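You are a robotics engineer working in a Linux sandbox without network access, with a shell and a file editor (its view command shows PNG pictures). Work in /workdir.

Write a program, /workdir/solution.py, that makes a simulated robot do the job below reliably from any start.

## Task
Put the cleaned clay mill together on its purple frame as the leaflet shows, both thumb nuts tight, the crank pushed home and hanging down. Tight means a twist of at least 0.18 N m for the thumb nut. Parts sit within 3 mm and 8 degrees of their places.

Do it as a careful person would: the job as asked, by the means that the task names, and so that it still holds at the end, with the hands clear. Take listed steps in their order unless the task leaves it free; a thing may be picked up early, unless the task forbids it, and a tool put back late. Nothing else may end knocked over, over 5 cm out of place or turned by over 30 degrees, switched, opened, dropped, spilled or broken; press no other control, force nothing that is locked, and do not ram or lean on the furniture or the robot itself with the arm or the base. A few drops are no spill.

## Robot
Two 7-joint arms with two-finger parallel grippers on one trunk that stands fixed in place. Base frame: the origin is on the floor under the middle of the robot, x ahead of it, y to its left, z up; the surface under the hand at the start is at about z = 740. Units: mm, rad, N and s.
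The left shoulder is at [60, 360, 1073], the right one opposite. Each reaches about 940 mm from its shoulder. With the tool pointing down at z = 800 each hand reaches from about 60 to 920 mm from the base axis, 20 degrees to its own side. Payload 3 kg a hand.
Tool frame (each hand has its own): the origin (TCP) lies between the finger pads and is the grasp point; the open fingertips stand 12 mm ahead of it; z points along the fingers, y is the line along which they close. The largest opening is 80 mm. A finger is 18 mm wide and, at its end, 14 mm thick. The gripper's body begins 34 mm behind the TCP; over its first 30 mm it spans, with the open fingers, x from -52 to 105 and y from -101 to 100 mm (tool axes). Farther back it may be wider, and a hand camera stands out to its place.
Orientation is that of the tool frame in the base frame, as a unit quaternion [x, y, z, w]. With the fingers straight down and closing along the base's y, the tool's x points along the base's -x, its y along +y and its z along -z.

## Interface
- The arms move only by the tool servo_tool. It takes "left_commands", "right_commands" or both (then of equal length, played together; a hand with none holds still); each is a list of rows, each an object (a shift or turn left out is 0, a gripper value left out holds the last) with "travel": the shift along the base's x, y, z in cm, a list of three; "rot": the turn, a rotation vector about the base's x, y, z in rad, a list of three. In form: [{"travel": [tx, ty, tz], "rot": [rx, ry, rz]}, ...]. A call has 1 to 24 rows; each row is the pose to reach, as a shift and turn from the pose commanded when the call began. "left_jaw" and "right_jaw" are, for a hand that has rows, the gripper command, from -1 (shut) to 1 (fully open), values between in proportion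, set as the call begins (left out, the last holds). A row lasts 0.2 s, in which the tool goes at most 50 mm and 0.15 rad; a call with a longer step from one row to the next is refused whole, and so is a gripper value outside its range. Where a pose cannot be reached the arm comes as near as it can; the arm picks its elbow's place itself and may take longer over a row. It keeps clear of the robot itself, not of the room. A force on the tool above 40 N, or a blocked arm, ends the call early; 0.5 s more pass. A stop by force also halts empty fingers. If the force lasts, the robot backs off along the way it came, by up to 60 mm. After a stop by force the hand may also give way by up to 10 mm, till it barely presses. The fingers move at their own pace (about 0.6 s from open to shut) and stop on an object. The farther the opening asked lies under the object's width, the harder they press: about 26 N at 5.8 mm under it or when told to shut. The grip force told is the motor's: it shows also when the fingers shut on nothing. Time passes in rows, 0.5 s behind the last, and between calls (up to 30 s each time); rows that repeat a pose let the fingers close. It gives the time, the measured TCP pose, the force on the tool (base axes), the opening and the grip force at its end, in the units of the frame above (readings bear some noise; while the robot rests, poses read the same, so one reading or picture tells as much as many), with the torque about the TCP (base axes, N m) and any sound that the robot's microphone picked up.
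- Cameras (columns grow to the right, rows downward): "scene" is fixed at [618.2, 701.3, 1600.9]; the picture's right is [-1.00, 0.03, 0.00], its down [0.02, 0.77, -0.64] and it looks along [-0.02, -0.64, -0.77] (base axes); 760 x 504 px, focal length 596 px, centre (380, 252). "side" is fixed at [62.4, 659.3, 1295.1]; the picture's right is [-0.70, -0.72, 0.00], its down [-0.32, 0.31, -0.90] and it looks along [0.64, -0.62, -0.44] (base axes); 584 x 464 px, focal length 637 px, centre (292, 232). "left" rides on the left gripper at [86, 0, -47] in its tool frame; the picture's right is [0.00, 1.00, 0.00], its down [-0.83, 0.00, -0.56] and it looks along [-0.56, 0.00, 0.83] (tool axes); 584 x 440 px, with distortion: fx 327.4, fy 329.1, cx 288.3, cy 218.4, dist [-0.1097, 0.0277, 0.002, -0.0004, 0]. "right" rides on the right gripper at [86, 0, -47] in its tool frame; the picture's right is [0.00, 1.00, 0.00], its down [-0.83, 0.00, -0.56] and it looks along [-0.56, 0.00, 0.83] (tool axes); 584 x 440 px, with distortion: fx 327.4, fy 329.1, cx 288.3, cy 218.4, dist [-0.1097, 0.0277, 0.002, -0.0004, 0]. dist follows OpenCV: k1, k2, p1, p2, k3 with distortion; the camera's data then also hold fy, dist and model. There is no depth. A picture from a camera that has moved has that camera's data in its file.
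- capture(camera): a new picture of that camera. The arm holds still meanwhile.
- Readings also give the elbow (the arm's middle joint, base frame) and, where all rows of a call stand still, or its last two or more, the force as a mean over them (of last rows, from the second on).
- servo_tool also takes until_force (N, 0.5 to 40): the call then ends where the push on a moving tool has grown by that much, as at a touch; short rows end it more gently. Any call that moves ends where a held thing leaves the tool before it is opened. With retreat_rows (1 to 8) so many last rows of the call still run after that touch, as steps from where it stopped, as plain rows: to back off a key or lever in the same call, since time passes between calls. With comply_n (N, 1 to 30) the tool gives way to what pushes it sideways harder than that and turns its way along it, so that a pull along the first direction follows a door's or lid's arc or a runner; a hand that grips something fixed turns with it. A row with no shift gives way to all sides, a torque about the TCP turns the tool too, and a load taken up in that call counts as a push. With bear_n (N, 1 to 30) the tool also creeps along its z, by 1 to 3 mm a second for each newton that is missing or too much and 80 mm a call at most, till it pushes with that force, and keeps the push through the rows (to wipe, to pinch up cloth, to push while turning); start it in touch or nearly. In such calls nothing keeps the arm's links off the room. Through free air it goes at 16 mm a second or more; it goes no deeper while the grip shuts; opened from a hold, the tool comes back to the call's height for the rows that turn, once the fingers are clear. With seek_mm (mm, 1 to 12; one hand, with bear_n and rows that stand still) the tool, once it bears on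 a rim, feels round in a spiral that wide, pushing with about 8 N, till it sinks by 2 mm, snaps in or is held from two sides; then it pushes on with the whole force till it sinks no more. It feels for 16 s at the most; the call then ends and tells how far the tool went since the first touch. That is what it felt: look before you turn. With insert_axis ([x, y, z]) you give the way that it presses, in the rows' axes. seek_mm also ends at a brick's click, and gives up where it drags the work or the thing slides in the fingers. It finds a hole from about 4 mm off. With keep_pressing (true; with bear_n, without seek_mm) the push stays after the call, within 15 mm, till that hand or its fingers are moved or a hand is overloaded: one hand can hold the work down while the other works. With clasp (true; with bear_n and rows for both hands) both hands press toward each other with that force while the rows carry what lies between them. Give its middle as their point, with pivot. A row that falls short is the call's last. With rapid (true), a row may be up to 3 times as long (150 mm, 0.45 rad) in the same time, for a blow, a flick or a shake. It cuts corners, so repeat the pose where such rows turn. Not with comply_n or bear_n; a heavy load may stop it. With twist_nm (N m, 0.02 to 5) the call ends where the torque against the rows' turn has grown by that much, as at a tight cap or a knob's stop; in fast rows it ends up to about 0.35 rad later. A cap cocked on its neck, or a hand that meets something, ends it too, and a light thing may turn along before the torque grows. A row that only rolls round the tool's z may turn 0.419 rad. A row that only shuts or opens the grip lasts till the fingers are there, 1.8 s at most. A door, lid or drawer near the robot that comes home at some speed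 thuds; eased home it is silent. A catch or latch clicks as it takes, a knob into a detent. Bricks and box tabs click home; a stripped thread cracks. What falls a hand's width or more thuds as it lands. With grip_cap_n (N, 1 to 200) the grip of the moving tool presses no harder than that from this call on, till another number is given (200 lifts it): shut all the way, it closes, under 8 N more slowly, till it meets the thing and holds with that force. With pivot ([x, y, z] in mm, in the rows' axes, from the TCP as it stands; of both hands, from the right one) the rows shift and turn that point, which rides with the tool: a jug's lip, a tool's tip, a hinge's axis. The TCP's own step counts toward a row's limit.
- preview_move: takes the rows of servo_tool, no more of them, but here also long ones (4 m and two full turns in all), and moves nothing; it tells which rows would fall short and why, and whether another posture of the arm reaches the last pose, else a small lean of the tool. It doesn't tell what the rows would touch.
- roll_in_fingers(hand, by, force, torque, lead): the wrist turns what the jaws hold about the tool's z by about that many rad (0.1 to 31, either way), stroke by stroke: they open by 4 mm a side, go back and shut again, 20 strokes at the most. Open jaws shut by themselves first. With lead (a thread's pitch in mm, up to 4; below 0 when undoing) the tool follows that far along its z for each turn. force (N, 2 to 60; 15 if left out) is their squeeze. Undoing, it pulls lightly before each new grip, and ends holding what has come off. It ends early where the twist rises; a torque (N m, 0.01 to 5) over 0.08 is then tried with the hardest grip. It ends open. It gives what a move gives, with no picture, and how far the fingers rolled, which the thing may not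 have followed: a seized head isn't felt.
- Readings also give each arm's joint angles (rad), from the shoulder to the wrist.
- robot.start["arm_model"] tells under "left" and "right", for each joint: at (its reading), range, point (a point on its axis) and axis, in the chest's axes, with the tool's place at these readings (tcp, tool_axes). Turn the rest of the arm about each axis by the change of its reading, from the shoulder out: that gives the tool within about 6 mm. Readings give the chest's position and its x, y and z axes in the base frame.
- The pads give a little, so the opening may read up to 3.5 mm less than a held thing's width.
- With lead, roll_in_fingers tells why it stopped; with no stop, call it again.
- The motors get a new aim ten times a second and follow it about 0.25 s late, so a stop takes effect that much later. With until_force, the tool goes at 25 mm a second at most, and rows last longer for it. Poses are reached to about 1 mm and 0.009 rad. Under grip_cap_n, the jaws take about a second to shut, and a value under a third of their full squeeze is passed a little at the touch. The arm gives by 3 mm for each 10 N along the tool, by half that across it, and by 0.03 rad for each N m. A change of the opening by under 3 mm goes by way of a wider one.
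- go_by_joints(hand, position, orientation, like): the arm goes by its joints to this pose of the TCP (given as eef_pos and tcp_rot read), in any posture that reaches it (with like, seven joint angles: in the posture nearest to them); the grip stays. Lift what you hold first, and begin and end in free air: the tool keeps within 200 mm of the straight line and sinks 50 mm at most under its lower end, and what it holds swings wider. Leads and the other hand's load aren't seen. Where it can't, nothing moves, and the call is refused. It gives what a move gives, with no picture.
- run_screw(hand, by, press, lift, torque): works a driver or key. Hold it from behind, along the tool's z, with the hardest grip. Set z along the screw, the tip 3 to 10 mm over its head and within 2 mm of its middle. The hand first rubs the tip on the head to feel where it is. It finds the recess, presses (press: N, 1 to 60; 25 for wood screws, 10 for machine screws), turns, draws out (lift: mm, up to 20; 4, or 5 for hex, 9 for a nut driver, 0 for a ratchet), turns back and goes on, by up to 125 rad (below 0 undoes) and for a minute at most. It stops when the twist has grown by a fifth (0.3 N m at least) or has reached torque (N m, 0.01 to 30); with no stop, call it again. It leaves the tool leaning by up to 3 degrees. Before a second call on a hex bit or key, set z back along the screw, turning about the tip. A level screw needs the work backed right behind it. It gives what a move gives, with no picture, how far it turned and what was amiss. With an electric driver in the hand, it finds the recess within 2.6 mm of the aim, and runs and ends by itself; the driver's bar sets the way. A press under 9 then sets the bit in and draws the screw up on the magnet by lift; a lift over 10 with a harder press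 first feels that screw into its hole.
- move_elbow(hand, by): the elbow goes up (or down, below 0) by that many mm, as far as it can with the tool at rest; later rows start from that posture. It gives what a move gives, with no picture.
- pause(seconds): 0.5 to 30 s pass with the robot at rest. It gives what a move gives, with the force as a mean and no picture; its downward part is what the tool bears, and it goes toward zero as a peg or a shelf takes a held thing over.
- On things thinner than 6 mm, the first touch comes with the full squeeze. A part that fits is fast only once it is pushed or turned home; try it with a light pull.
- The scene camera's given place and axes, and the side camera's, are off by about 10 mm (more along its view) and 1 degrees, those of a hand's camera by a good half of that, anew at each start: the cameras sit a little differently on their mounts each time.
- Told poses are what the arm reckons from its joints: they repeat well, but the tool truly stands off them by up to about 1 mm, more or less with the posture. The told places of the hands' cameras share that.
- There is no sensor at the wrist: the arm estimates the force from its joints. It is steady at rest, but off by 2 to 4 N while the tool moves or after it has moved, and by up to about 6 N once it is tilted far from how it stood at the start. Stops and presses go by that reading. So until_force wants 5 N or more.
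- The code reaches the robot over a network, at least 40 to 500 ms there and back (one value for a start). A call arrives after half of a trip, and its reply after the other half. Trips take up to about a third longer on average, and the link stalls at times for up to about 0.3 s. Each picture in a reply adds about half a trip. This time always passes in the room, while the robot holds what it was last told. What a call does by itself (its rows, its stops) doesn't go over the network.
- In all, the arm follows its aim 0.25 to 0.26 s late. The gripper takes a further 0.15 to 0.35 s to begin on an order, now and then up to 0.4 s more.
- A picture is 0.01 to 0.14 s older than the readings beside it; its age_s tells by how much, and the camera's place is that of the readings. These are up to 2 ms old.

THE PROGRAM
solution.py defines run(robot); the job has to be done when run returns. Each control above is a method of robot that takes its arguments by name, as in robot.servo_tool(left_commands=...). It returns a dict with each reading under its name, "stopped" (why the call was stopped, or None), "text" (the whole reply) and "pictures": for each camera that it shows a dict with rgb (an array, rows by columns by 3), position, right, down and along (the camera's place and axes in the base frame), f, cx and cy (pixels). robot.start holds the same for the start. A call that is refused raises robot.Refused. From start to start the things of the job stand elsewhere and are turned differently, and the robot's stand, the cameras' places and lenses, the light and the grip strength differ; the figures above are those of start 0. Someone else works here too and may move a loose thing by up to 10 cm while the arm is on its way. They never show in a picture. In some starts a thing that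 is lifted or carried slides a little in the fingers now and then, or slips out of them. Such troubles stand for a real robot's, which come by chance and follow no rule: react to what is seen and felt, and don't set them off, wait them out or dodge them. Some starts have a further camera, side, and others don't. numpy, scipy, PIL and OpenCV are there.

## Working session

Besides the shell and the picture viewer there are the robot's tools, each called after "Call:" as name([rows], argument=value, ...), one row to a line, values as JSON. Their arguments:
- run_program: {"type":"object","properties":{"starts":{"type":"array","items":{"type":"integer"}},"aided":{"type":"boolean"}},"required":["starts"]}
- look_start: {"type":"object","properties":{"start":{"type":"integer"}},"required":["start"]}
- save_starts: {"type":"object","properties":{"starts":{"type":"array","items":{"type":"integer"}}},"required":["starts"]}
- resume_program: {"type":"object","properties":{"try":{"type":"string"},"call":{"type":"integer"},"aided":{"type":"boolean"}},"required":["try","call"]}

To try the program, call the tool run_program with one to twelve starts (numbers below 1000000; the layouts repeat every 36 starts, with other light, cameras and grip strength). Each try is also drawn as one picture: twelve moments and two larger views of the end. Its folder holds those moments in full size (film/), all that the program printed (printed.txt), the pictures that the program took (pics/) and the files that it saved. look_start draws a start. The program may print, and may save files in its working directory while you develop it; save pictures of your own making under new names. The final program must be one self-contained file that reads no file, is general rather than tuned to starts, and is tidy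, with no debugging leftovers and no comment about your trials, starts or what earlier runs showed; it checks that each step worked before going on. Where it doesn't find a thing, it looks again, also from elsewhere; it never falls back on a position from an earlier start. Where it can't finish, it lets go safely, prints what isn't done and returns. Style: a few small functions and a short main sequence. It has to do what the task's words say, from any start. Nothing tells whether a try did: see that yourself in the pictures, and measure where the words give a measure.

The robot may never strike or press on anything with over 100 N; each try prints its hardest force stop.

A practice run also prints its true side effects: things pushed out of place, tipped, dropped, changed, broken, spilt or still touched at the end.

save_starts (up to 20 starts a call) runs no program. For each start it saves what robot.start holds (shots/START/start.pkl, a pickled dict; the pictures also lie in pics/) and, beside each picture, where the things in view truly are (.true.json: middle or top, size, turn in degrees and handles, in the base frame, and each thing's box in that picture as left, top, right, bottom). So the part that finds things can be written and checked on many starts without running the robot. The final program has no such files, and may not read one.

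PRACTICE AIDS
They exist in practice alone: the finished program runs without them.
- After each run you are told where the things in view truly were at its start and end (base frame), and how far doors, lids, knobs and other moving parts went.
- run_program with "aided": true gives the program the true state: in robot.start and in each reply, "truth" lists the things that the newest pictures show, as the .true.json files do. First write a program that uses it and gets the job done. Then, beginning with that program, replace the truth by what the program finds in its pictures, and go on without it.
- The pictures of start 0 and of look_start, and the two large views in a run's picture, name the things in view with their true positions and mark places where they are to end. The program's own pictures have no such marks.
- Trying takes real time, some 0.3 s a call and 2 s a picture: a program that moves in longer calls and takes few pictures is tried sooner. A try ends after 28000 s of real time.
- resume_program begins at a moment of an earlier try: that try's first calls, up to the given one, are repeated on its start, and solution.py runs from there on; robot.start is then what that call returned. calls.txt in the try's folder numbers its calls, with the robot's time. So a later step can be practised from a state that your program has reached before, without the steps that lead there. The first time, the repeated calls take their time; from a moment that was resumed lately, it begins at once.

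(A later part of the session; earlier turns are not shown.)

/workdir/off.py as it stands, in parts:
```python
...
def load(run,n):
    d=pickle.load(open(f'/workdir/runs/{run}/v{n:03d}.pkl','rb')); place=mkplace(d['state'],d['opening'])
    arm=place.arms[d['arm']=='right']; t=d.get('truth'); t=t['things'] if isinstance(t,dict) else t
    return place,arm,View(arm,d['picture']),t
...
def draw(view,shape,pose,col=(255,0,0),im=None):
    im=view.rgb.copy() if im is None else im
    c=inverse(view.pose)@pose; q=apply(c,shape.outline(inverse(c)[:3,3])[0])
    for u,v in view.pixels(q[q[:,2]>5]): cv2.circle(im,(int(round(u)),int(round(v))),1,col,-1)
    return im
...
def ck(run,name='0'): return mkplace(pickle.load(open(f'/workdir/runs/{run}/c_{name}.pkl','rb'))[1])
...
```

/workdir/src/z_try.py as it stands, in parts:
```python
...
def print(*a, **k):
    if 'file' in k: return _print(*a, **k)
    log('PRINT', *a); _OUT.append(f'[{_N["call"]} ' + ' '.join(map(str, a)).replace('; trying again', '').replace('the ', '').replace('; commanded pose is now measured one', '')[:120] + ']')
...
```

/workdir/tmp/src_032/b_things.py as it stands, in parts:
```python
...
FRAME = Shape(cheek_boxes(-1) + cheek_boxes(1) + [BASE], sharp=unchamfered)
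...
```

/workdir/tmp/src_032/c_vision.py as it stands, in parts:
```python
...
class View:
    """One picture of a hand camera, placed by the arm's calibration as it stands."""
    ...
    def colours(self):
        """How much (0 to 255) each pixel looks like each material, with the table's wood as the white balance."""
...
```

```bash
cd /workdir; ./lg.sh 032_start428 0 220 190 | grep -v "^ v" | head -170
```

```text
#1 t2 l 7r [-129.9 -144.3 -79.9] -> [458.3 220.1 1012.1] o 79.9 0.1
#3 t4 l 6r [175.1 20. 13.8] -> [634.1 239.8 1025.2] o 79.9 0.1
#5 t7 l 10r [-233.9 230. 24.5] -> [399.6 469.7 1050.1] o 79.9 0.1
#7 t9 r 5r [-99.5 -1.1 -33.4] -> [458.8 -220.0 1011.8] o 79.9 0.0
#9 t12 r 6r [175. -20. 13.9] -> [634.1 -240.7 1025.1] o 79.9 0.0
#11 t15 r 10r [-233.9 -229.8 24.6] -> [399.5 -469.3 1049.4] o 79.9 0.0
#13 t20 l 14r [266.2 -414.5 -86.9] -> [666.4 54.6 963.2] o 79.9 0.1
#15 t24 l 13r [41.8 60.1 11.1] -> [708.3 115.7 974.3] o 79.9 0.0
#17 t28 l 14r [-17.9 -73.9 -1.1] -> [690.3 41.7 973.1] o 79.9 0.1
#19 t33 l 20r [69.8 241.1 11.1] -> [760.2 282.6 984.4] o 79.9 0.0
#21 t37 l 13r [-360. 187.4 65.8] -> [400.0 470.3 1050.0] o 79.9 0.0
#23 t41 r 16r [266.2 510.4 -86.7] -> [665.7 40.5 963.0] o 79.9 0.1
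#25 t45 r 13r [42. -59.9 11.1] -> [708.3 -19.7 974.7] o 79.9 0.1
#27 t48 r 14r [-17.9 73.9 -1.2] -> [690.1 54.6 972.9] o 79.9 0.0
#29 t54 r 20r [69.8 -337.2 11.1] -> [760.2 -282.7 984.4] o 79.9 0.0
#31 t58 r 13r [-360. -187.3 65.8] -> [399.9 -469.7 1050.0] o 79.9 0.1
FIND tray [18 20 22 24 26 28 30 32] [882.52 -216.55 748.95 -0. -0. -144.57]
FIND cover [18 20 22 24 26 28 30 32] [629.63 -58.74 744.91 0. -0. 115.71]
FIND cover [18 20 22 24 26 28 30 32] [676.85 -222.61 744.75 0. 0. -22.49]
FIND roller [18 20 22 24 26 28 30 32] None
FIND roller [18 20 22 24 26 28 30 32] None
FIND crank [18 20 22 24 26 28 30 32] [530.91 -109.5 748.71 15.99 88.96 -15.99]
FIND scraper [18 20 22 24 26 28 30 32] None
FIND scraper [18 20 22 24 26 28 30 32] None
FIND nut [18 20 22 24 26 28 30 32] [641.19 41.58 747.97 -0. -0. 0.]
FIND nut [18 20 22 24 26 28 30 32] [625.74 -373.09 748.01 -0. 0. 0.]
===== 0 call 32 cpu 21
#33 t91 r 19r [206.6 459.1 -240.7] {jaw: -0.18} -> [606.6 -10.7 809.8] o 33.0 0.0
#35 t93 r 2r [-0.5 -0.8 -10.1] -> [606.4 -11.4 799.9] o 33.0 0.0
#36 t96 r 11r [2.3 -5. -44.8] {uf: 8.0} -> [608.4 -16.4 754.8] o 33.0 0.0
#37 t98 r 5r [0. 0. 0.] {jaw: -1.0} -> [608.4 -16.5 754.8] o 21.4 31.2
#38 t100 r 5r [0. 0. 30.] -> [608.2 -16.9 784.2] o 21.4 31.4
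#40 t106 r 19r [-94.9 57.2 1.] -> [513.3 40.4 785.1] o 21.4 31.2
#41 t109 r 10r [0.1 0. -29.9] {uf: 8.0} -> [513.9 40.5 756.7] o 21.4 31.1
#42 t111 r 5r [0. 0. 0.] {jaw: -0.19} -> [513.7 40.4 755.6] o 32.3 0.0
#43 t113 r 7r [0.5 0.8 52.9] -> [514.0 40.8 808.1] o 32.3 0.2
#44 t129 r 15r [312.8 -191.8 85.] {jaw: -0.66} -> [826.6 -150.5 893.7] o 13.2 0.0
#45 t131 r 7r [0.1 -0. -80.1] {jaw: -0.66} -> [827.1 -150.8 813.1] o 13.2 0.1
#47 t132 r 2r [1.7 -0. -9.5] -> [828.6 -150.9 804.4] o 13.2 0.1
#48 t135 r 11r [11.2 -6.2 -43.3] {uf: 8.0} -> [839.7 -156.3 760.3] o 13.2 0.0
#49 t138 r 5r [0. 0. 0.] {jaw: -1.0} -> [839.7 -156.3 760.7] o 2.3 30.8
#50 t139 r 5r [0. 0. 30.] -> [839.9 -156.5 790.4] o 2.3 31.1
#52 t148 r 24r [-310.4 55. 4.7] -> [529.3 -101.7 795.3] o 2.3 31.3
#53 t152 r 16r [-160.6 275.4 -2.7] -> [368.3 173.9 792.3] o 2.3 30.6
#54 t155 r 10r [0.1 -0.1 -29.9] {uf: 8.0} -> [369.0 173.7 763.8] o 2.6 31.8
#55 t156 r 5r [0. 0. 0.] {jaw: -0.66} -> [369.5 173.7 762.6] o 13.5 0.1
#56 t159 r 7r [-0.5 -0.9 52.9] -> [368.9 172.9 815.9] o 13.5 0.1
#57 t164 r 19r [31.6 -642.8 234.4] -> [400.2 -470.4 1049.9] o 13.5 0.1
#58 t167 l 12r [38.4 -334.9 -237.2] {jaw: 0.73} -> [438.1 135.5 812.7] o 69.0 0.0
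#60 t168 l 2r [-4. -0.6 -9.] -> [434.4 134.1 804.1] o 69.0 0.0
#61 t171 l 11r [-16.9 10.3 -40.5] {uf: 8.0} -> [417.6 145.7 763.4] o 69.0 0.0
#62 t173 l 5r [0. 0. 0.] {jaw: -1.0} -> [417.7 145.6 763.5] o 58.4 31.0
#63 t175 l 5r [0. 0. 30.] -> [417.7 144.8 793.1] o 58.4 31.0
#65 t178 l 7r [85.6 48.3 -5.9] -> [503.7 193.7 787.4] o 58.4 31.7
#66 t181 l 10r [-0.1 -0.1 -30.] {uf: 8.0} -> [503.5 193.3 758.4] o 58.1 30.6
#67 t183 l 5r [0. 0. 0.] {jaw: 0.73} -> [503.6 193.6 757.7] o 69.3 0.1
#68 t185 l 7r [1.8 -3.3 52.1] -> [504.7 189.8 809.4] o 69.3 0.0
#69 t187 l 2r [10. -18.2 3.4] {jaw: 0.73} -> [514.5 171.2 812.8] o 69.3 0.0
#71 t188 l 2r [-1.5 3.9 -9.] -> [513.4 175.8 803.8] o 69.3 0.0
#72 t191 l 10r [-10. 16.9 -40.5] {uf: 8.0} -> [502.9 192.1 763.3] o 69.3 0.1
#73 t193 l 5r [0. 0. 0.] {jaw: -1.0} -> [503.1 192.0 763.4] o 57.1 31.2
#74 t195 l 5r [0. 0. 30.] -> [503.1 192.2 793.0] o 57.1 31.5
#76 t199 l 7r [52.1 -127.6 29.7] -> [548.5 78.4 819.5] o 0.0 24.1 {stopped: 7 (left hand): the held thing left the tool}
PRINT the left arm was stopped on its way: 7 (left hand): the held thing left the tool; trying again
#77 t201 l 6r [0. 0. 160.5] -> [549.3 79.9 980.9] o 0.0 24.4
#78 t202 r 2r [0. 0. 0.] -> [400.1 -470.0 1049.9] o 13.5 0.1
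===== lost78 call 78 cpu 52
#79 t203 l move_elbow {hand: left by: 100} -> [549.4 79.9 980.5] o 0.0 24.4 {left OOR: row 1}
#80 t209 l 23r [-74.1 -74.7 38.9] {jaw: 1.0} -> [475.2 5.0 1019.8] o 79.9 0.1
#82 t212 l 10r [-26.8 100. -0.1] {jaw: 1.0} -> [448.3 105.2 1019.3] o 79.9 0.0
#84 t215 l 11r [82.1 75.1 0.] {jaw: 1.0} -> [529.9 180.4 1019.2] o 79.9 0.1
#86 t218 l 11r [102.9 -42.6 0.] {jaw: 1.0} -> [633.1 137.5 1019.3] o 79.9 0.1
FIND tray [81 83 85 87] [518.47 154. 750.36 -0.15 -2.38 21.25]
#88 t226 l 15r [-113.9 7. -205.2] {jaw: 0.73} -> [518.8 144.8 814.1] o 69.0 0.1
#90 t228 l 2r [-1. 4.2 -9.] -> [517.9 148.6 804.6] o 69.0 0.0
#91 t231 l 10r [-5.4 18.7 -40.5] {uf: 8.0} -> [512.9 167.8 764.1] o 69.0 0.0
#92 t233 l 5r [0. 0. 0.] {jaw: -1.0} -> [512.9 167.6 764.1] o 57.1 31.0
#93 t234 l 5r [0. 0. 30.] -> [513.1 167.8 794.7] o 57.1 31.0
#95 t238 l 6r [42.7 -102.6 29.8] -> [555.4 64.4 824.0] o 57.1 31.1
#96 t241 l 12r [150. -0.3 0.1] -> [682.0 64.9 824.2] o 0.0 24.1 {stopped: 11 (left hand): the held thing left the tool}
PRINT the left arm was stopped on its way: 11 (left hand): the held thing left the tool; trying again
#97 t243 l 5r [0. 0. 155.8] -> [681.9 64.5 980.1] o 0.0 23.9
#98 t244 r 2r [0. 0. 0.] -> [400.1 -470.1 1049.9] o 13.5 0.1
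===== lost98 call 98 cpu 58
#99 t250 l 23r [-73.2 -73.1 39.3] {jaw: 1.0} -> [608.4 -9.1 1019.2] o 79.5 0.0
#101 t253 l 10r [-26.7 100.2 0.] {jaw: 1.0} -> [582.3 91.3 1019.4] o 79.5 0.0
#103 t256 l 11r [81.9 75.2 -0.] {jaw: 1.0} -> [663.9 166.4 1019.6] o 79.5 0.1
#105 t259 l 11r [102.8 -42.5 -0.1] {jaw: 1.0} -> [766.5 124.5 1019.1] o 79.5 0.0
FIND tray [100 102 104 106] [579.79 36.27 753.67 1.31 -2.89 -45.83]
#107 t270 l 14r [-252.1 -148.2 -205.3] {jaw: -0.66} -> [514.4 -24.2 813.9] o 13.9 0.0
#109 t272 l 2r [3.3 1.1 -9.5] -> [517.4 -22.4 804.0] o 13.9 0.1
#110 t275 l 10r [10.9 8. -42.8] {uf: 8.0} -> [528.9 -14.8 761.3] o 13.9 0.0
#111 t277 l 5r [0. 0. 0.] {jaw: -1.0} -> [528.8 -14.8 761.2] o 2.3 30.7
#112 t278 l 5r [0. 0. 30.] -> [529.0 -14.9 791.2] o 2.3 30.7
#114 t285 l 24r [-4.7 204. 0.4] -> [523.8 188.5 792.4] o 2.3 30.5
#115 t288 l 7r [-1.2 53.2 0.1] -> [522.5 242.5 791.6] o 2.3 31.0
#116 t290 l 10r [0.1 -0. -29.9] {uf: 8.0} -> [523.1 242.0 762.2] o 2.3 31.3
#117 t292 l 5r [0. 0. 0.] {jaw: -0.67} -> [523.1 242.0 762.3] o 13.2 0.0
#118 t294 l 7r [-0. 0. 53.] -> [522.3 242.5 815.1] o 13.2 0.1
#119 t299 l 17r [-37.5 -70.8 -2.2] {jaw: 0.73} -> [485.4 171.6 813.2] o 69.3 0.1
#121 t300 l 2r [1.9 3.5 -9.1] -> [486.9 175.4 803.3] o 69.3 0.0
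#122 t303 l 10r [10. 16.9 -40.3] {uf: 8.0} -> [496.9 191.7 763.7] o 69.3 0.1
#123 t305 l 5r [0. 0. 0.] {jaw: -1.0} -> [496.9 191.6 763.8] o 57.1 30.7
#124 t307 l 5r [0. 0. 30.] -> [496.6 191.5 793.0] o 57.1 31.2
#126 t311 l 7r [58.2 -127.6 30.6] -> [555.1 63.9 823.7] o 57.1 31.1
#127 t314 l 12r [150. -0.4 0.] -> [705.7 64.2 824.2] o 57.1 31.0
#129 t317 l 4r [0.1 0.5 -13.8] -> [705.2 64.5 810.3] o 57.1 31.0
#131 t318 l 2r [-0.4 0.3 -0.2] -> [705.2 64.5 810.3] o 57.1 31.3
#132 t324 l 22r [0. 0. -7.5] {uf: 14} -> [705.4 64.5 802.9] o 57.1 30.8
#133 t327 l 12r [0. 0. -32.5] {uf: 8} -> [704.8 64.6 770.4] o 57.1 30.7
#134 t329 l 5r [0. 0. 0.] {jaw: 0.63} -> [704.8 64.6 770.5] o 65.0 0.0
#135 t331 l 7r [0. -3.5 52.2] -> [705.3 61.2 822.8] o 65.0 0.0
#136 t335 l 18r [-45. -3. 120.] {jaw: 1.0} -> [659.9 58.1 941.8] o 79.9 0.0
===== 1 call 137 cpu 70
#138 t369 l 14r [-260. 411.8 107.8] -> [399.7 470.0 1050.2] o 79.9 0.0
#139 t372 r 10r [222.6 112.7 -220.] {jaw: 0.03} -> [622.4 -357.4 830.1] o 41.6 0.0
#140 t376 r 20r [-0.6 14.6 -55.1] {uf: 8.0} -> [622.7 -345.7 787.5] o 41.6 0.0 {stopped: " 17 (right hand): touch
#141 t378 r 7r [-0.7 2.9 -12.6] {uf: 10.0} -> [622.9 -345.8 787.2] o 41.6 0.0 {stopped: " 4 (right hand): touch
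#142 t383 r 24r [-106.5 -25.3 -2.5] {uf: 16} -> [515.9 -371.1 784.6] o 41.6 0.0
#143 t385 r 5r [-19.2 -5.1 0.] {uf: 16} -> [497.0 -376.2 784.8] o 41.6 0.1
#144 t387 r 6r [0.6 -14.6 53.] -> [496.8 -390.7 837.5] o 41.6 0.1
===== lost144 call 144 cpu 102
#145 t389 r 8r [-7.4 74.2 181.7] {jaw: 1.0} -> [490.1 -316.7 1019.6] o 79.9 0.1
#147 t392 r 10r [-26.8 -99.9 -0.1] {jaw: 1.0} -> [462.9 -417.0 1018.9] o 79.9 0.1
#149 t396 r 11r [82.1 -75. 0.1] {jaw: 1.0} -> [545.4 -491.9 1019.2] o 79.9 0.1
#151 t397 r move_elbow {hand: right by: 100} -> [545.4 -491.9 1019.2] o 79.9 0.1 {right OOR: row 1}
#152 t400 r 11r [102.7 42.7 0.2] {jaw: 1.0} -> [647.8 -449.3 1019.1] o 79.9 0.0
FIND nut [146 148 150 153] [477.81 84.58 748. 76.07 -163.14 0.]
===== lost153 call 153 cpu 107
#154 t409 r 16r [-248. -20.8 30.7] -> [399.6 -469.3 1050.0] o 79.9 0.1
#155 t411 l move_elbow {hand: left by: 100} -> [400.1 469.7 1050.1] o 79.9 0.0 {left OOR: row 1}
#156 t415 l 16r [176.7 -542.9 -30.7] {jaw: 1.0} -> [576.5 -73.9 1018.8] o 79.9 0.0
#158 t418 l 10r [-26.7 100.1 0.1] {jaw: 1.0} -> [550.3 27.5 1019.5] o 79.9 0.0
#160 t421 l 11r [81.9 75. -0.] {jaw: 1.0} -> [631.8 102.7 1019.0] o 79.9 0.0
#162 t423 l move_elbow {hand: left by: 100} -> [631.8 102.6 1019.1] o 79.9 0.1 {left OOR: row 1}
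#163 t426 l 11r [103. -43.2 0.3] {jaw: 1.0} -> [735.0 58.9 1019.2] o 79.9 0.1
FIND roller [157 159 161 164] None
#165 t438 l move_elbow {hand: left by: 100} -> [735.0 59.2 1019.5] o 79.9 0.0 {left OOR: row 1}
#166 t444 l 24r [-276.2 160.8 -7.9] {jaw: 1.0} -> [458.4 220.1 1011.7] o 79.9 0.0
#168 t446 l 6r [175.1 20. 13.9] {jaw: 1.0} -> [633.7 240.3 1025.0] o 79.9 0.0
#170 t449 l 10r [-233.8 229.9 24.6] -> [400.2 468.9 1050.5] o 79.9 0.1
#171 t452 r 10r [58.9 249.8 -38.4] {jaw: 1.0} -> [458.2 -219.8 1012.1] o 79.9 0.1
#173 t454 r 6r [175.2 -20.1 13.8] {jaw: 1.0} -> [633.7 -240.4 1025.4] o 79.9 0.1
FIND roller [157 159 161 164 167 169 172 174] None
PRINT the roller is nowhere to be seen; trying again
#175 t474 l 2r [0. 0. 0.] -> [400.2 469.1 1050.3] o 79.9 0.2
#176 t476 r 2r [0. 0. 0.] -> [633.8 -240.4 1025.4] o 79.9 0.1
===== lost176 call 176 cpu 137
#177 t478 r 10r [-233.8 -229.8 24.5] -> [399.9 -469.2 1049.7] o 79.9 0.2
#178 t482 l 15r [231.5 -492.4 -30.8] {jaw: 1.0} -> [631.4 -22.9 1019.0] o 79.9 0.1
#180 t485 l 10r [-26.7 100. 0.1] {jaw: 1.0} -> [605.0 77.1 1019.1] o 79.9 0.0
#182 t487 l move_elbow {hand: left by: 100} -> [604.9 76.9 1019.1] o 79.9 0.1 {left OOR: row 1}
#183 t490 l 11r [81.9 75.4 0.3] {jaw: 1.0} -> [687.5 153.1 1020.3] o 79.9 0.1
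#185 t491 l move_elbow {hand: left by: 100} -> [686.3 152.5 1019.9] o 79.9 0.1 {left OOR: row 1}
#186 t494 l 11r [103.2 -42.8 -0.5] {jaw: 1.0} -> [789.9 109.9 1018.6] o 79.9 0.0
FIND roller [179 181 184 187] [696.24 280.62 762.25 0. 0. 160.94]
===== lost187 call 187 cpu 149
#188 t511 l 24r [-181.3 -155.9 0.2] {jaw: 1.0} -> [608.6 -46.2 1019.8] o 79.9 0.0
#189 t513 l 5r [-31.5 -27.1 0.] {jaw: 1.0} -> [577.5 -73.1 1019.8] o 79.9 0.0
#191 t516 l 10r [-27. 99.9 -0.1] {jaw: 1.0} -> [550.3 26.4 1019.6] o 79.9 0.0
#193 t520 l 11r [81.9 75.2 -0.1] {jaw: 1.0} -> [632.2 102.0 1019.6] o 79.9 0.0
#195 t523 l 11r [102.7 -42.6 -0.1] {jaw: 1.0} -> [735.0 59.1 1019.1] o 79.9 0.1
FIND roller [190 192 194 196] [837.46 47.9 811.28 45.16 13.24 30.12]
#197 t536 l 9r [-37.3 225.1 -198.5] {jaw: -0.1} -> [697.4 284.6 821.0] o 36.3 0.1
#199 t538 l 2r [0.2 0.2 -10.] -> [697.3 284.5 811.0] o 36.3 0.2
#200 t541 l 11r [0.1 0. -45.] {uf: 8.0} -> [697.7 284.7 765.7] o 36.3 0.0
#201 t543 l 5r [0. 0. 0.] {jaw: -1.0} -> [697.7 284.7 765.7] o 24.4 31.4
#202 t545 l 5r [0. 0. 30.] -> [697.4 284.9 795.7] o 24.4 30.8
#204 t553 l 23r [20.5 -230.5 96.1] -> [717.6 54.5 891.9] o 24.1 31.3
#205 t554 l 3r [0.1 -0.1 -20.] -> [718.1 54.5 871.5] o 24.1 30.7
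```

View /workdir/runs/032_start428/film.png

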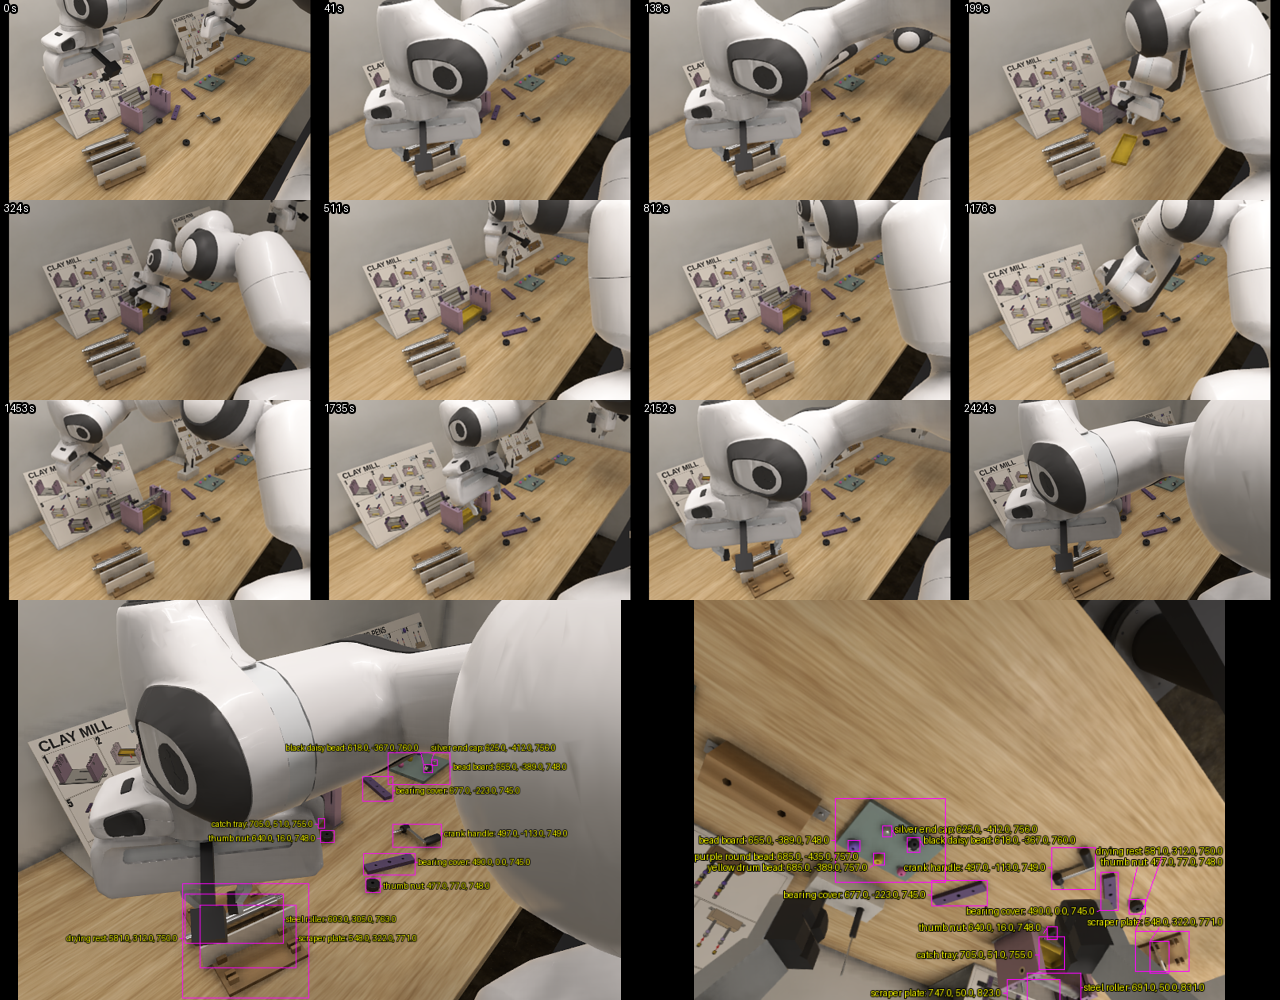

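```bash
cd /workdir && ./build.sh; cat > tmp/x.py <<'E'
from off import *
run='032_start428'
place=ck(run)
def six(T): return np.r_[T[:3,3],np.degrees(Rotation.from_matrix(T[:3,:3]).as_rotvec())].round(2).tolist()
for a in place.arms: print(a.name,six(a.frame),six(a.mount),a.bias)
ims=[]
for n in (14,16,18,24,26,28):
    d=pickle.load(open(f'/workdir/runs/{run}/v{n:03d}.pkl','rb')); a=place.arms[d['arm']=='right']; v=View(a,d['picture'])
    ims.append(draw(v,FRAME,a.frame))
from PIL import Image
Image.fromarray(np.vstack([np.hstack(ims[:3]),np.hstack(ims[3:])])).save('tmp/a.png')
E
python - < tmp/x.py; head -40 runs/032_start428/log.txt | grep -v "^#" | cut -c1-200; sed -n 1,176p src/c_vision.py
```

```text
left [705.3, 50.17, 740.39, 0.01, -0.0, 0.1] [1.12, 0.31, -2.67, 0.11, -0.49, 0.2] [ 0.5 -0.2  0.3 -0.  -0.1  0.1]
right [704.77, 50.38, 740.07, 0.0, 0.0, -0.19] [5.37, -0.39, -0.33, -0.46, -0.11, -0.5] [-0.2 -0.5 -0.1 -0.1  0.3 -0.2]
FIND tray [18, 20, 22, 24, 26, 28, 30, 32] [ 882.52 -216.55  748.95   -0.     -0.   -144.57]
FIND cover [18, 20, 22, 24, 26, 28, 30, 32] [629.63 -58.74 744.91   0.    -0.   115.71]
FIND cover [18, 20, 22, 24, 26, 28, 30, 32] [ 676.85 -222.61  744.75    0.      0.    -22.49]
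FIND roller [18, 20, 22, 24, 26, 28, 30, 32] None
FIND roller [18, 20, 22, 24, 26, 28, 30, 32] None
FIND crank [18, 20, 22, 24, 26, 28, 30, 32] [ 530.91 -109.5   748.71   15.99   88.96  -15.99]
FIND scraper [18, 20, 22, 24, 26, 28, 30, 32] None
FIND scraper [18, 20, 22, 24, 26, 28, 30, 32] None
FIND nut [18, 20, 22, 24, 26, 28, 30, 32] [641.19  41.58 747.97  -0.    -0.     0.  ]
FIND nut [18, 20, 22, 24, 26, 28, 30, 32] [ 625.74 -373.09  748.01   -0.      0.      0.  ]
===== 0 call 32 cpu 21
   v34 COVER sup 0.86 moved [-0.99  0.36 -0.  ] [-0.   -0.   -0.01] at [628.64 -58.38 744.91]
   v39 COVER sup 0.88 moved [ 0.3  -0.43 -0.54] [-0.22 -0.09  0.25] at [628.29 -59.05 773.73]
   v39 COVER sup 0.88 moved [ 0.26 -0.36 -0.52] [-0.32 -0.14  0.24] at [628.25 -58.97 773.74]
   v39 COVER sup 0.88 moved [ 0.84 -1.6   5.82] [-7.51 -3.58  0.23] at [628.27 -59.01 773.75]
   v39 COVER sup 0.88 moved [ 0.06  0.08 -7.  ] [6.86 3.31 0.24] at [628.23 -58.92 773.73]
   v39 COVER sup 0.40 moved [ 1.31 -4.34  5.81] [-8.6  -3.96 -0.66] at [627.2  -58.5  764.73]
   v39 COVER sup 0.39 moved [ 1.37 -0.34 -4.78] [5.87 3.23 1.14] at [629.09 -58.41 785.6 ]
   v39 COVER sup 0.87 moved [ 0.2  -0.23  5.43] [-0.38 -0.19  0.23] at [628.2  -58.85 773.7 ]


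# ---------------------------------------------------------------- pictures

CAMERA_IN_TOOL = shift(85.8, 0, -47.4) @ turn(Y, -34.19) @ turn(Z, 90)
LUMA_CHROMA = np.float32([[0.299, 0.587, 0.114], [-0.25, -0.5, 0.75], [0.75, -0.63, -0.12]])
WOOD = np.array([0.14, -0.27, 4.8])
CELL = 2.0
TABLE_GRID = np.dstack(np.meshgrid(np.arange(300, 1100, CELL), np.arange(-660, 560, CELL), indexing="ij"))
WITHIN_REACH = (np.linalg.norm(abs(TABLE_GRID) - (60, 360), axis=2) < 930) & (TABLE_GRID[..., 1] < 500)


def fingers(opening):
    spans = ((0, 14.5, (-4.5, 12)), (3, 22, (-14, -4.5)), (8, 27, (-34, -14)))
    return [box(9, (s * (opening / 2 + a), s * (opening / 2 + b)), z) for s in (-1, 1) for a, b, z in spans]


class View:
    """One picture of a hand camera, placed by the arm's calibration as it stands."""

    def __init__(self, arm, picture):
        self.arm, self.rgb, self.fingers = arm, np.asarray(picture["rgb"]), Shape(fingers(arm.opening), pitch=30)
        self.told = shift(*picture["position"])
        axes = np.transpose([picture["right"], picture["down"], picture["along"]])
        self.told[:3, :3] = Rotation.from_matrix(axes).as_matrix()
        self.focal = np.array([picture["f"], picture.get("fy", picture["f"])])
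        self.centre = np.array([picture["cx"], picture["cy"]])
        self.lens = [float(k) for k in picture.get("dist", np.zeros(5))]
        self.offset = (arm.tool - self.told @ inverse(CAMERA_IN_TOOL))[:3, 3]
        self.correction = np.eye(4)

    @property
    def tool(self):
        return self.correction @ shift(*self.arm.bias[:3]) @ self.told @ shift(*self.arm.bias[3:]) @ inverse(CAMERA_IN_TOOL)

    @property
    def pose(self):
        return self.tool @ CAMERA_IN_TOOL @ self.arm.mount

    def pixels(self, points):
        """Pixels of points that are given in the camera's axes."""
        x, y, depth = np.moveaxis(points, -1, 0)
        depth = np.maximum(depth, np.hypot(x, y) / 2 + 1e-3)
        x, y = x / depth, y / depth
        k1, k2, p1, p2, k3 = self.lens
        r = x * x + y * y
        gain = 1 + r * (k1 + r * (k2 + r * k3))
        bent = [x * gain + 2 * p1 * x * y + p2 * (r + 2 * x * x), y * gain + 2 * p2 * x * y + p1 * (r + 2 * y * y)]
        return np.stack(bent, -1) * self.focal + self.centre

    def project(self, points):
        return self.pixels(np.float32(apply(inverse(self.pose), points)))

    @cached_property
    def tone(self):
        return cv2.GaussianBlur(self.rgb.astype(np.float32), (0, 0), 0.6) @ LUMA_CHROMA.T

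    @cached_property
    def colours(self):
        """How much (0 to 255) each pixel looks like each material, with the table's wood as the white balance."""
        logs = np.log(cv2.GaussianBlur(self.rgb.astype(np.float32), (0, 0), 0.9) + 8)
        tints = np.dstack([logs[..., 0] - logs[..., 1], logs[..., 2] - logs[..., 1], logs.mean(2)])
        some, wood = tints[::4, ::4].reshape(-1, 3), WOOD
        for spread in (0.14, 0.08):
            like = some[(abs(some[:, :2] - wood[:2]) < spread).all(1)]
            wood = np.median(like, axis=0) if len(like) > 0.1 * len(some) else wood
        red, blue, light = np.moveaxis(tints - np.float32(wood), 2, 0)
        purple = ramp(blue + 1.7 * red, 0.12, 0.28) * ramp(blue, 0.18, 0.3)
        green = ramp(-red, 0.22, 0.28)
        grey = ramp(blue - red, 0.1, 0.24) * (1 - purple) * (1 - green)
        ridge = ramp(cv2.morphologyEx(light, cv2.MORPH_TOPHAT, np.ones((15, 15))), 0.08, 0.25)
        shares = {"purple": purple, "yellow": ramp(-blue, 0.2, 0.4), "grey": grey, "bright line": ridge * grey ** 0.5,
                  "black": grey * ramp(-light, 0.3, 0.55), "not wood": ramp(abs(blue - red), 0.14, 0.26)}
        return {colour: np.uint8(share * 255) for colour, share in shares.items()}

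    def shows(self, colour):
        return self.colours[colour] / np.float32(255)

    def silhouette(self, shape, in_camera, grow=0):
        mask = np.zeros(self.rgb.shape[:2], np.uint8)
        for hull in shape.hulls:
            points = apply(in_camera, hull)
            pixels = self.pixels(points[points[:, 2] > 5])
            if len(pixels) > 2:
                cv2.fillConvexPoly(mask, cv2.convexHull(np.int32(pixels * 8)), 1, shift=3)
        return cv2.dilate(mask, np.ones((2 * grow + 1,) * 2, np.uint8))

    def open_sight(self, screens=(), colour=None):
        """1 where neither the fingers show nor any of the screens (shape, pose), or any that might pass for the colour."""
        own = self.silhouette(self.fingers, inverse(CAMERA_IN_TOOL @ self.arm.mount),
                              3 if self.arm.frame is not None else 25)
        for shape, pose in screens:
            for piece in [shape] if colour is None else LOOKALIKES[colour].get(shape, ()):
                own |= self.silhouette(piece, inverse(self.pose) @ pose, 2)
        return np.pad(1 - np.float32(own[3:-3, 3:-3]), 3)

    def sees(self, points, screens):
        return (sample(self.open_sight(), self.project(points)) > 0.99) & ~covered(points, self.pose[:3, 3], screens)

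    def edges_in_sight(self, shape, pose, screens):
        return self.sees(apply(pose, shape.outline((inverse(pose) @ self.pose)[:3, 3])[0]), screens).sum()

    def find_edges(self, pixels, normals, reach, colour=None):
        """Offset along each normal to the likeliest edge (or to where the colour ends), and a trust in it."""
        steps = np.arange(-max(reach, 5) - 1.5, max(reach, 5) + 1.6, 0.5)
        across = pixels[:, None] + steps[:, None] * normals[:, None]
        image = self.shows(colour) if colour else self.tone
        profile = np.mean([sample(image, across + s * normals[:, None, ::-1] * (1, -1), cv2.INTER_CUBIC,
                                  cv2.BORDER_REPLICATE) for s in (-1.5, 0, 1.5)], axis=0)
        slope = profile[:, :-2] - profile[:, 2:]
        slope = 30 * np.maximum(slope, 0) if colour else np.linalg.norm(slope, axis=2)
        before, here, after, steps = slope[:, :-2], slope[:, 1:-1], slope[:, 2:], steps[2:-2]
        peaks = here * ((here > before) & (here >= after))
        best = np.arange(len(pixels)), (peaks * np.exp(-0.7 * (steps / reach) ** 2) * (abs(steps) <= reach)).argmax(1)
        nudge = 0.25 * (after - before)[best] / np.maximum((2 * here - before - after)[best], 1e-3)
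        return steps[best[1]] + np.clip(nudge, -0.25, 0.25), ramp(peaks[best] - np.quantile(here, 0.3, axis=1), 1.5, 7.5)


def sample(image, pixels, blend=cv2.INTER_LINEAR, border=cv2.BORDER_CONSTANT):
    if pixels.ndim == 2:
        return sample(image, pixels[None], blend, border)[0] if len(pixels) else np.zeros(0)
    return cv2.remap(image, np.float32(pixels), None, blend, borderMode=border)


# ---------------------------------------------------------------- fitting shapes to pictures

def covered(points, eye, screens, grow=-0.3):
    """Which of the points one of the screens (shape, pose) hides from the eye."""
    hidden = np.zeros(len(points), bool)
    for shape, pose in screens:
        hidden |= shape.hides(apply(inverse(pose), points), apply(inverse(pose), eye), grow)
    return hidden


def match_edges(view, shape, in_camera, reach, colour, screens):
    """Pairs the shape's edge points with lines in the picture: points, normals, their offsets, trust."""
    points, tangents = shape.outline(inverse(in_camera)[:3, 3])
    pixels = view.pixels(apply(in_camera, points))
    normals = unit(view.pixels(apply(in_camera, points + 0.1 * tangents)) - pixels)[:, ::-1] * (1, -1)
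    keep = view.sees(apply(view.pose @ in_camera, points), screens)
    if colour:
        body = np.float32(view.silhouette(shape, in_camera))
        outward = np.round(sample(body, pixels - 2.5 * normals) - sample(body, pixels + 2.5 * normals))
        normals, keep = normals * outward[:, None], keep & (outward != 0)
    points, pixels, normals = points[keep], pixels[keep], normals[keep]
    offsets, trust = view.find_edges(pixels, normals, reach, colour) if keep.any() else np.zeros((2, 0))
    return points, normals, (pixels * normals).sum(1) + offsets, trust


def fit(views, in_camera, spread, stages, screens=()):
    """Finds the numbers x for which in_camera(x, view) lays a shape on the pictures' edges.

    spread is how far from zero each may be expected; a stage is (shape, reach in pixels, colour or None).
    Returns x and the share of the edges that the pictures bear out.
    """
    spread = np.asarray(spread, float)
    x = np.zeros(len(spread))

    def misfit(x):
        return np.concatenate([(view.pixels(apply(in_camera(x * spread, view), points)) * normals).sum(1) - offsets
                               for view, (points, normals, offsets, _) in zip(views, matches)])

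    for shape, reach, colour in stages:
        matches = [match_edges(view, shape, in_camera(x * spread, view), reach, colour or shape.colour, screens)
                   for view in views]
        trust = np.concatenate([match[3] for match in matches])
        if len(trust) < 12:
            return x * spread, 0.0
        start, errors = x, misfit(x)
        slopes = np.transpose([(misfit(x + 1e-3 * step) - errors) / 1e-3 for step in np.eye(len(x))])
        for width in np.geomspace(reach / 1.5, reach / 5, 6):
            weighted = slopes.T * trust / (width ** 2 + (errors + slopes @ (x - start)) ** 2) / 4
            x = start - np.linalg.solve(weighted @ slopes + np.eye(len(x)), weighted @ errors + start)
    return x * spread, np.mean(ramp(-abs(misfit(x)), -1.6, -0.8) * trust ** 0.5)
```

View /workdir/tmp/a.png

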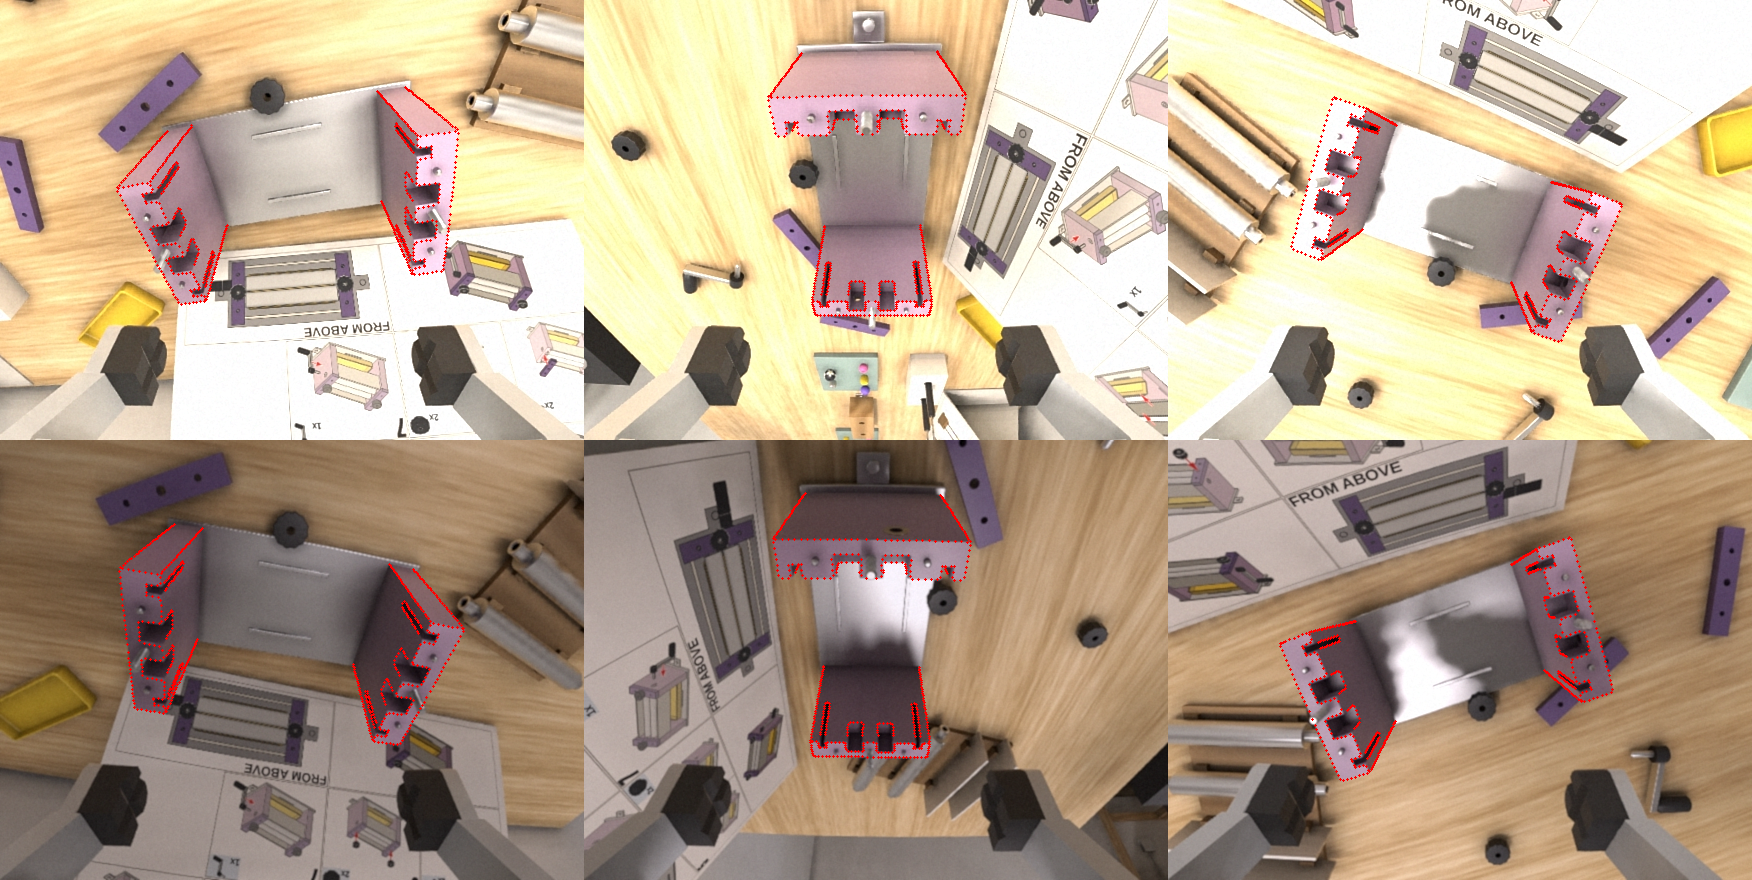

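```bash
cd /workdir && sed -n 200,315p src/c_vision.py; cat > tmp/x.py <<'E'
from off import *
from PIL import Image
run='032_start428'
place=ck(run)
rows=[]
for n in (2,4,6,18,20):
    d=pickle.load(open(f'/workdir/runs/{run}/v{n:03d}.pkl','rb')); a=place.arms[d['arm']=='right']; v=View(a,d['picture'])
    rows.append(np.vstack([v.rgb]+[np.dstack([v.colours[c]]*3) for c in ('grey','black')]))
    print(n,(v.rgb>=252).mean((0,1)).round(2).tolist(),np.median(v.rgb.reshape(-1,3),0))
im=Image.fromarray(np.hstack(rows)); im.resize((im.width*6//10,im.height*6//10)).save('tmp/a.png')
E
python - < tmp/x.py
```

```text
    return trust[behind].sum() / (behind.sum() + 5)


def table_layer(height):
    return np.dstack([TABLE_GRID, np.full(TABLE_GRID.shape[:2], TABLE + height)])


def table_maps(view, colour, heights, screens):
    """Seen from above: where the colour shows at all these heights, and how well each place is seen."""
    layers = [table_layer(height) for height in heights]
    pixels = [view.project(layer) for layer in layers]
    sight = view.open_sight(screens)
    rays = view.pose[:3, 3] - layers[0]
    detail = rays[..., 2] / np.linalg.norm(rays, axis=2) ** 3 * 500 ** 2
    return (np.min([sample(view.shows(colour), p) for p in pixels], axis=0),
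            np.min([sample(sight, p) for p in pixels], axis=0) * np.float32(ramp(detail, 0.1, 2)))


def footprint(shape, pose, half):
    """The shape seen from above, on a square of table cells round the origin."""
    mask = np.zeros((2 * half + 1,) * 2, np.uint8)
    for solid in shape.solids:
        corners = apply(pose, solid)[:, 1::-1] / CELL + half
        cv2.fillConvexPoly(mask, cv2.convexHull(np.int32(corners * 8)), 1, shift=3)
    return mask


def search(views, shape, lie, colour, heights, yaws, screens=(), count=1):
    """The likeliest poses, with their scores, of a shape that lies on the table in the given way."""
    maps = [table_maps(view, colour, heights, screens) for view in views]
    shown = sum(m * seen for m, seen in maps) / (sum(seen for _, seen in maps) + 0.02)
    half = int((np.linalg.norm(apply(lie, np.vstack(shape.solids))[:, :2], axis=1).max() + 18) / CELL)
    best, turned = np.full(shown.shape, -1.0), np.zeros(shown.shape)
    for yaw in yaws:
        body = footprint(shape, turn(Z, yaw) @ lie, half)
        ring = abs(cv2.distanceTransform(1 - body, cv2.DIST_L2, 3) * CELL - 12) <= 4
        score = cv2.filter2D(shown, -1, body / body.sum() - ring / ring.sum(), borderType=cv2.BORDER_CONSTANT)
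        turned[score > best] = yaw
        best = np.maximum(best, score) * WITHIN_REACH
    found = []
    for _ in range(count):
        cell = np.unravel_index(best.argmax(), best.shape)
        found.append((shift(*TABLE_GRID[cell], TABLE) @ turn(Z, turned[cell]) @ lie, best[cell]))
        near = apply(inverse(found[-1][0]), table_layer(lie[2, 3]))
        best[distance_to_boxes(near, shape.bounds) < 16] = -1
    return found


def descend(rows, costs_of, steps, stages, limits=(-np.inf, np.inf)):
    """Improves many rows of numbers side by side, by trial and error. Returns the best ones, sorted, and their costs.

    A stage tells how many rows are kept, how large the steps are and how many are tried.
    """
    random, costs = np.random.default_rng(0), costs_of(rows)
    for count, scale, tries in stages:
        rows, costs = rows[costs.argsort()[:count]], np.sort(costs)[:count]
        for _ in range(tries):
            tried = np.clip(rows + random.normal(0, scale, rows.shape) * steps * random.random(rows.shape), *limits)
            better = np.minimum(costs_of(tried), costs)
            rows, costs = np.where((better < costs)[:, None], tried, rows), better
    return rows[costs.argsort()], np.sort(costs)


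def rummage(views, shape, colour, near, screens):
    """The likeliest poses of a shape that lies anyhow, anywhere round a point: those that the colour fills in all views."""
    random, images = np.random.default_rng(0), []
    for view in views:
        patches = cv2.morphologyEx(view.shows(colour), cv2.MORPH_TOPHAT, np.ones((91, 91))) * view.open_sight(screens, colour)
        images.append(cv2.GaussianBlur(np.maximum(patches - 0.4, -0.4 * view.open_sight(screens)), (0, 0), 1.5))

    def evidence(points):
        shown = np.array([sample(image, view.project(points)) for view, image in zip(views, images)])
        agreed = np.maximum(shown, 0).mean(0) ** 2 / 0.6 + np.minimum(shown, 0).mean(0)
        return np.where(points[..., 2] > TABLE - 1, agreed, -0.4)

    def doubt(sixes):
        turned = Rotation.from_rotvec(sixes[:, 3:]).as_matrix() @ skin.T
        return -evidence(turned.swapaxes(1, 2) + sixes[:, None, :3]).mean(1)

    skin = random.permutation(shape.skin)[:80]
    spots = random.uniform((-260, -260, 0), (260, 260, 150), (800, 500, 3)) + (*near[:2], TABLE)
    spots = spots.reshape(-1, 3)[np.argsort(-evidence(spots), axis=None)[np.int32(random.random(12000) ** 2 * 500)]]
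    turns = Rotation.random(len(spots), random_state=0)
    sixes = np.c_[spots - turns.apply(random.choice(skin, len(spots)) * 0.7), turns.as_rotvec()]
    sixes, _ = descend(sixes, doubt, (1, 1, 1, 0.03, 0.03, 0.03), ((800, 8, 40), (400, 4, 40), (150, 2, 40), (60, 0.7, 40)))
    return [twist(six) for six in sixes[:48:4]]


def across_mill(shape):
    """Rough poses of a shape that has fallen across the cheeks, if it is long enough for that."""
    guesses = RANDOM.uniform((-40, 100, -15, 20), (40, 115, 15, 160), (30 * (shape.bounds.max() > 80), 4))
    return [shift(x, 0, z) @ turn(Z, yaw) @ turn(Y, roll) for x, z, yaw, roll in guesses]


def clutter(views, screens):
    """Points on whatever else stands on the table: where no view sees through to the wood.

    Dark upright sticks may end in tips too thin to show, so they count as thicker and as reaching to the top.
    """
    floor, layers = table_layer(0), np.array([table_layer(height)[::4, ::4].copy() for height in range(0, 160, 12)])
    seen, darkness, open_floor, open_air = 0, 0, False, False
    for view in views:
        sight, pixels, above = view.open_sight(screens), view.project(floor), view.project(layers)
        wood, pale = ((1 - cv2.dilate(view.shows(colour), np.ones((size, size)))) * sight
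                      for colour, size in (("not wood", 3), ("black", 9)))
        seen += sample(sight, pixels)
        darkness += np.min([sample(sight, layer) - 99 * (sample(pale, layer) > 0.8) for layer in above[5:8]], axis=0)
        open_floor |= sample(wood, pixels) > 0.5
        open_air |= np.array([sample(wood, layer) for layer in above]) > 0.5
    solid = ~open_floor & (seen > 0.99)
    for shape, pose in screens:
        solid[solid] = distance_to_boxes(apply(inverse(pose), floor[solid]), shape.bounds) > 12
    solid = cv2.morphologyEx(np.uint8(solid), cv2.MORPH_OPEN, np.ones((7, 7)))[::4, ::4] > 0
    standing = np.logical_and.accumulate(solid & ~open_air)
    standing |= binary_dilation(standing[3] & (darkness > 0.5))
    return layers[standing & ~binary_erosion(standing, border_value=1)] + 8 * Z
2 [0.69, 0.45, 0.02] [254. 249. 186.]
4 [0.6, 0.49, 0.1] [253. 251. 194.]
6 [0.66, 0.54, 0.06] [254. 252. 199.]
18 [0.6, 0.43, 0.18] [253. 244. 185.]
20 [0.7, 0.61, 0.18] [254. 253. 218.]
```

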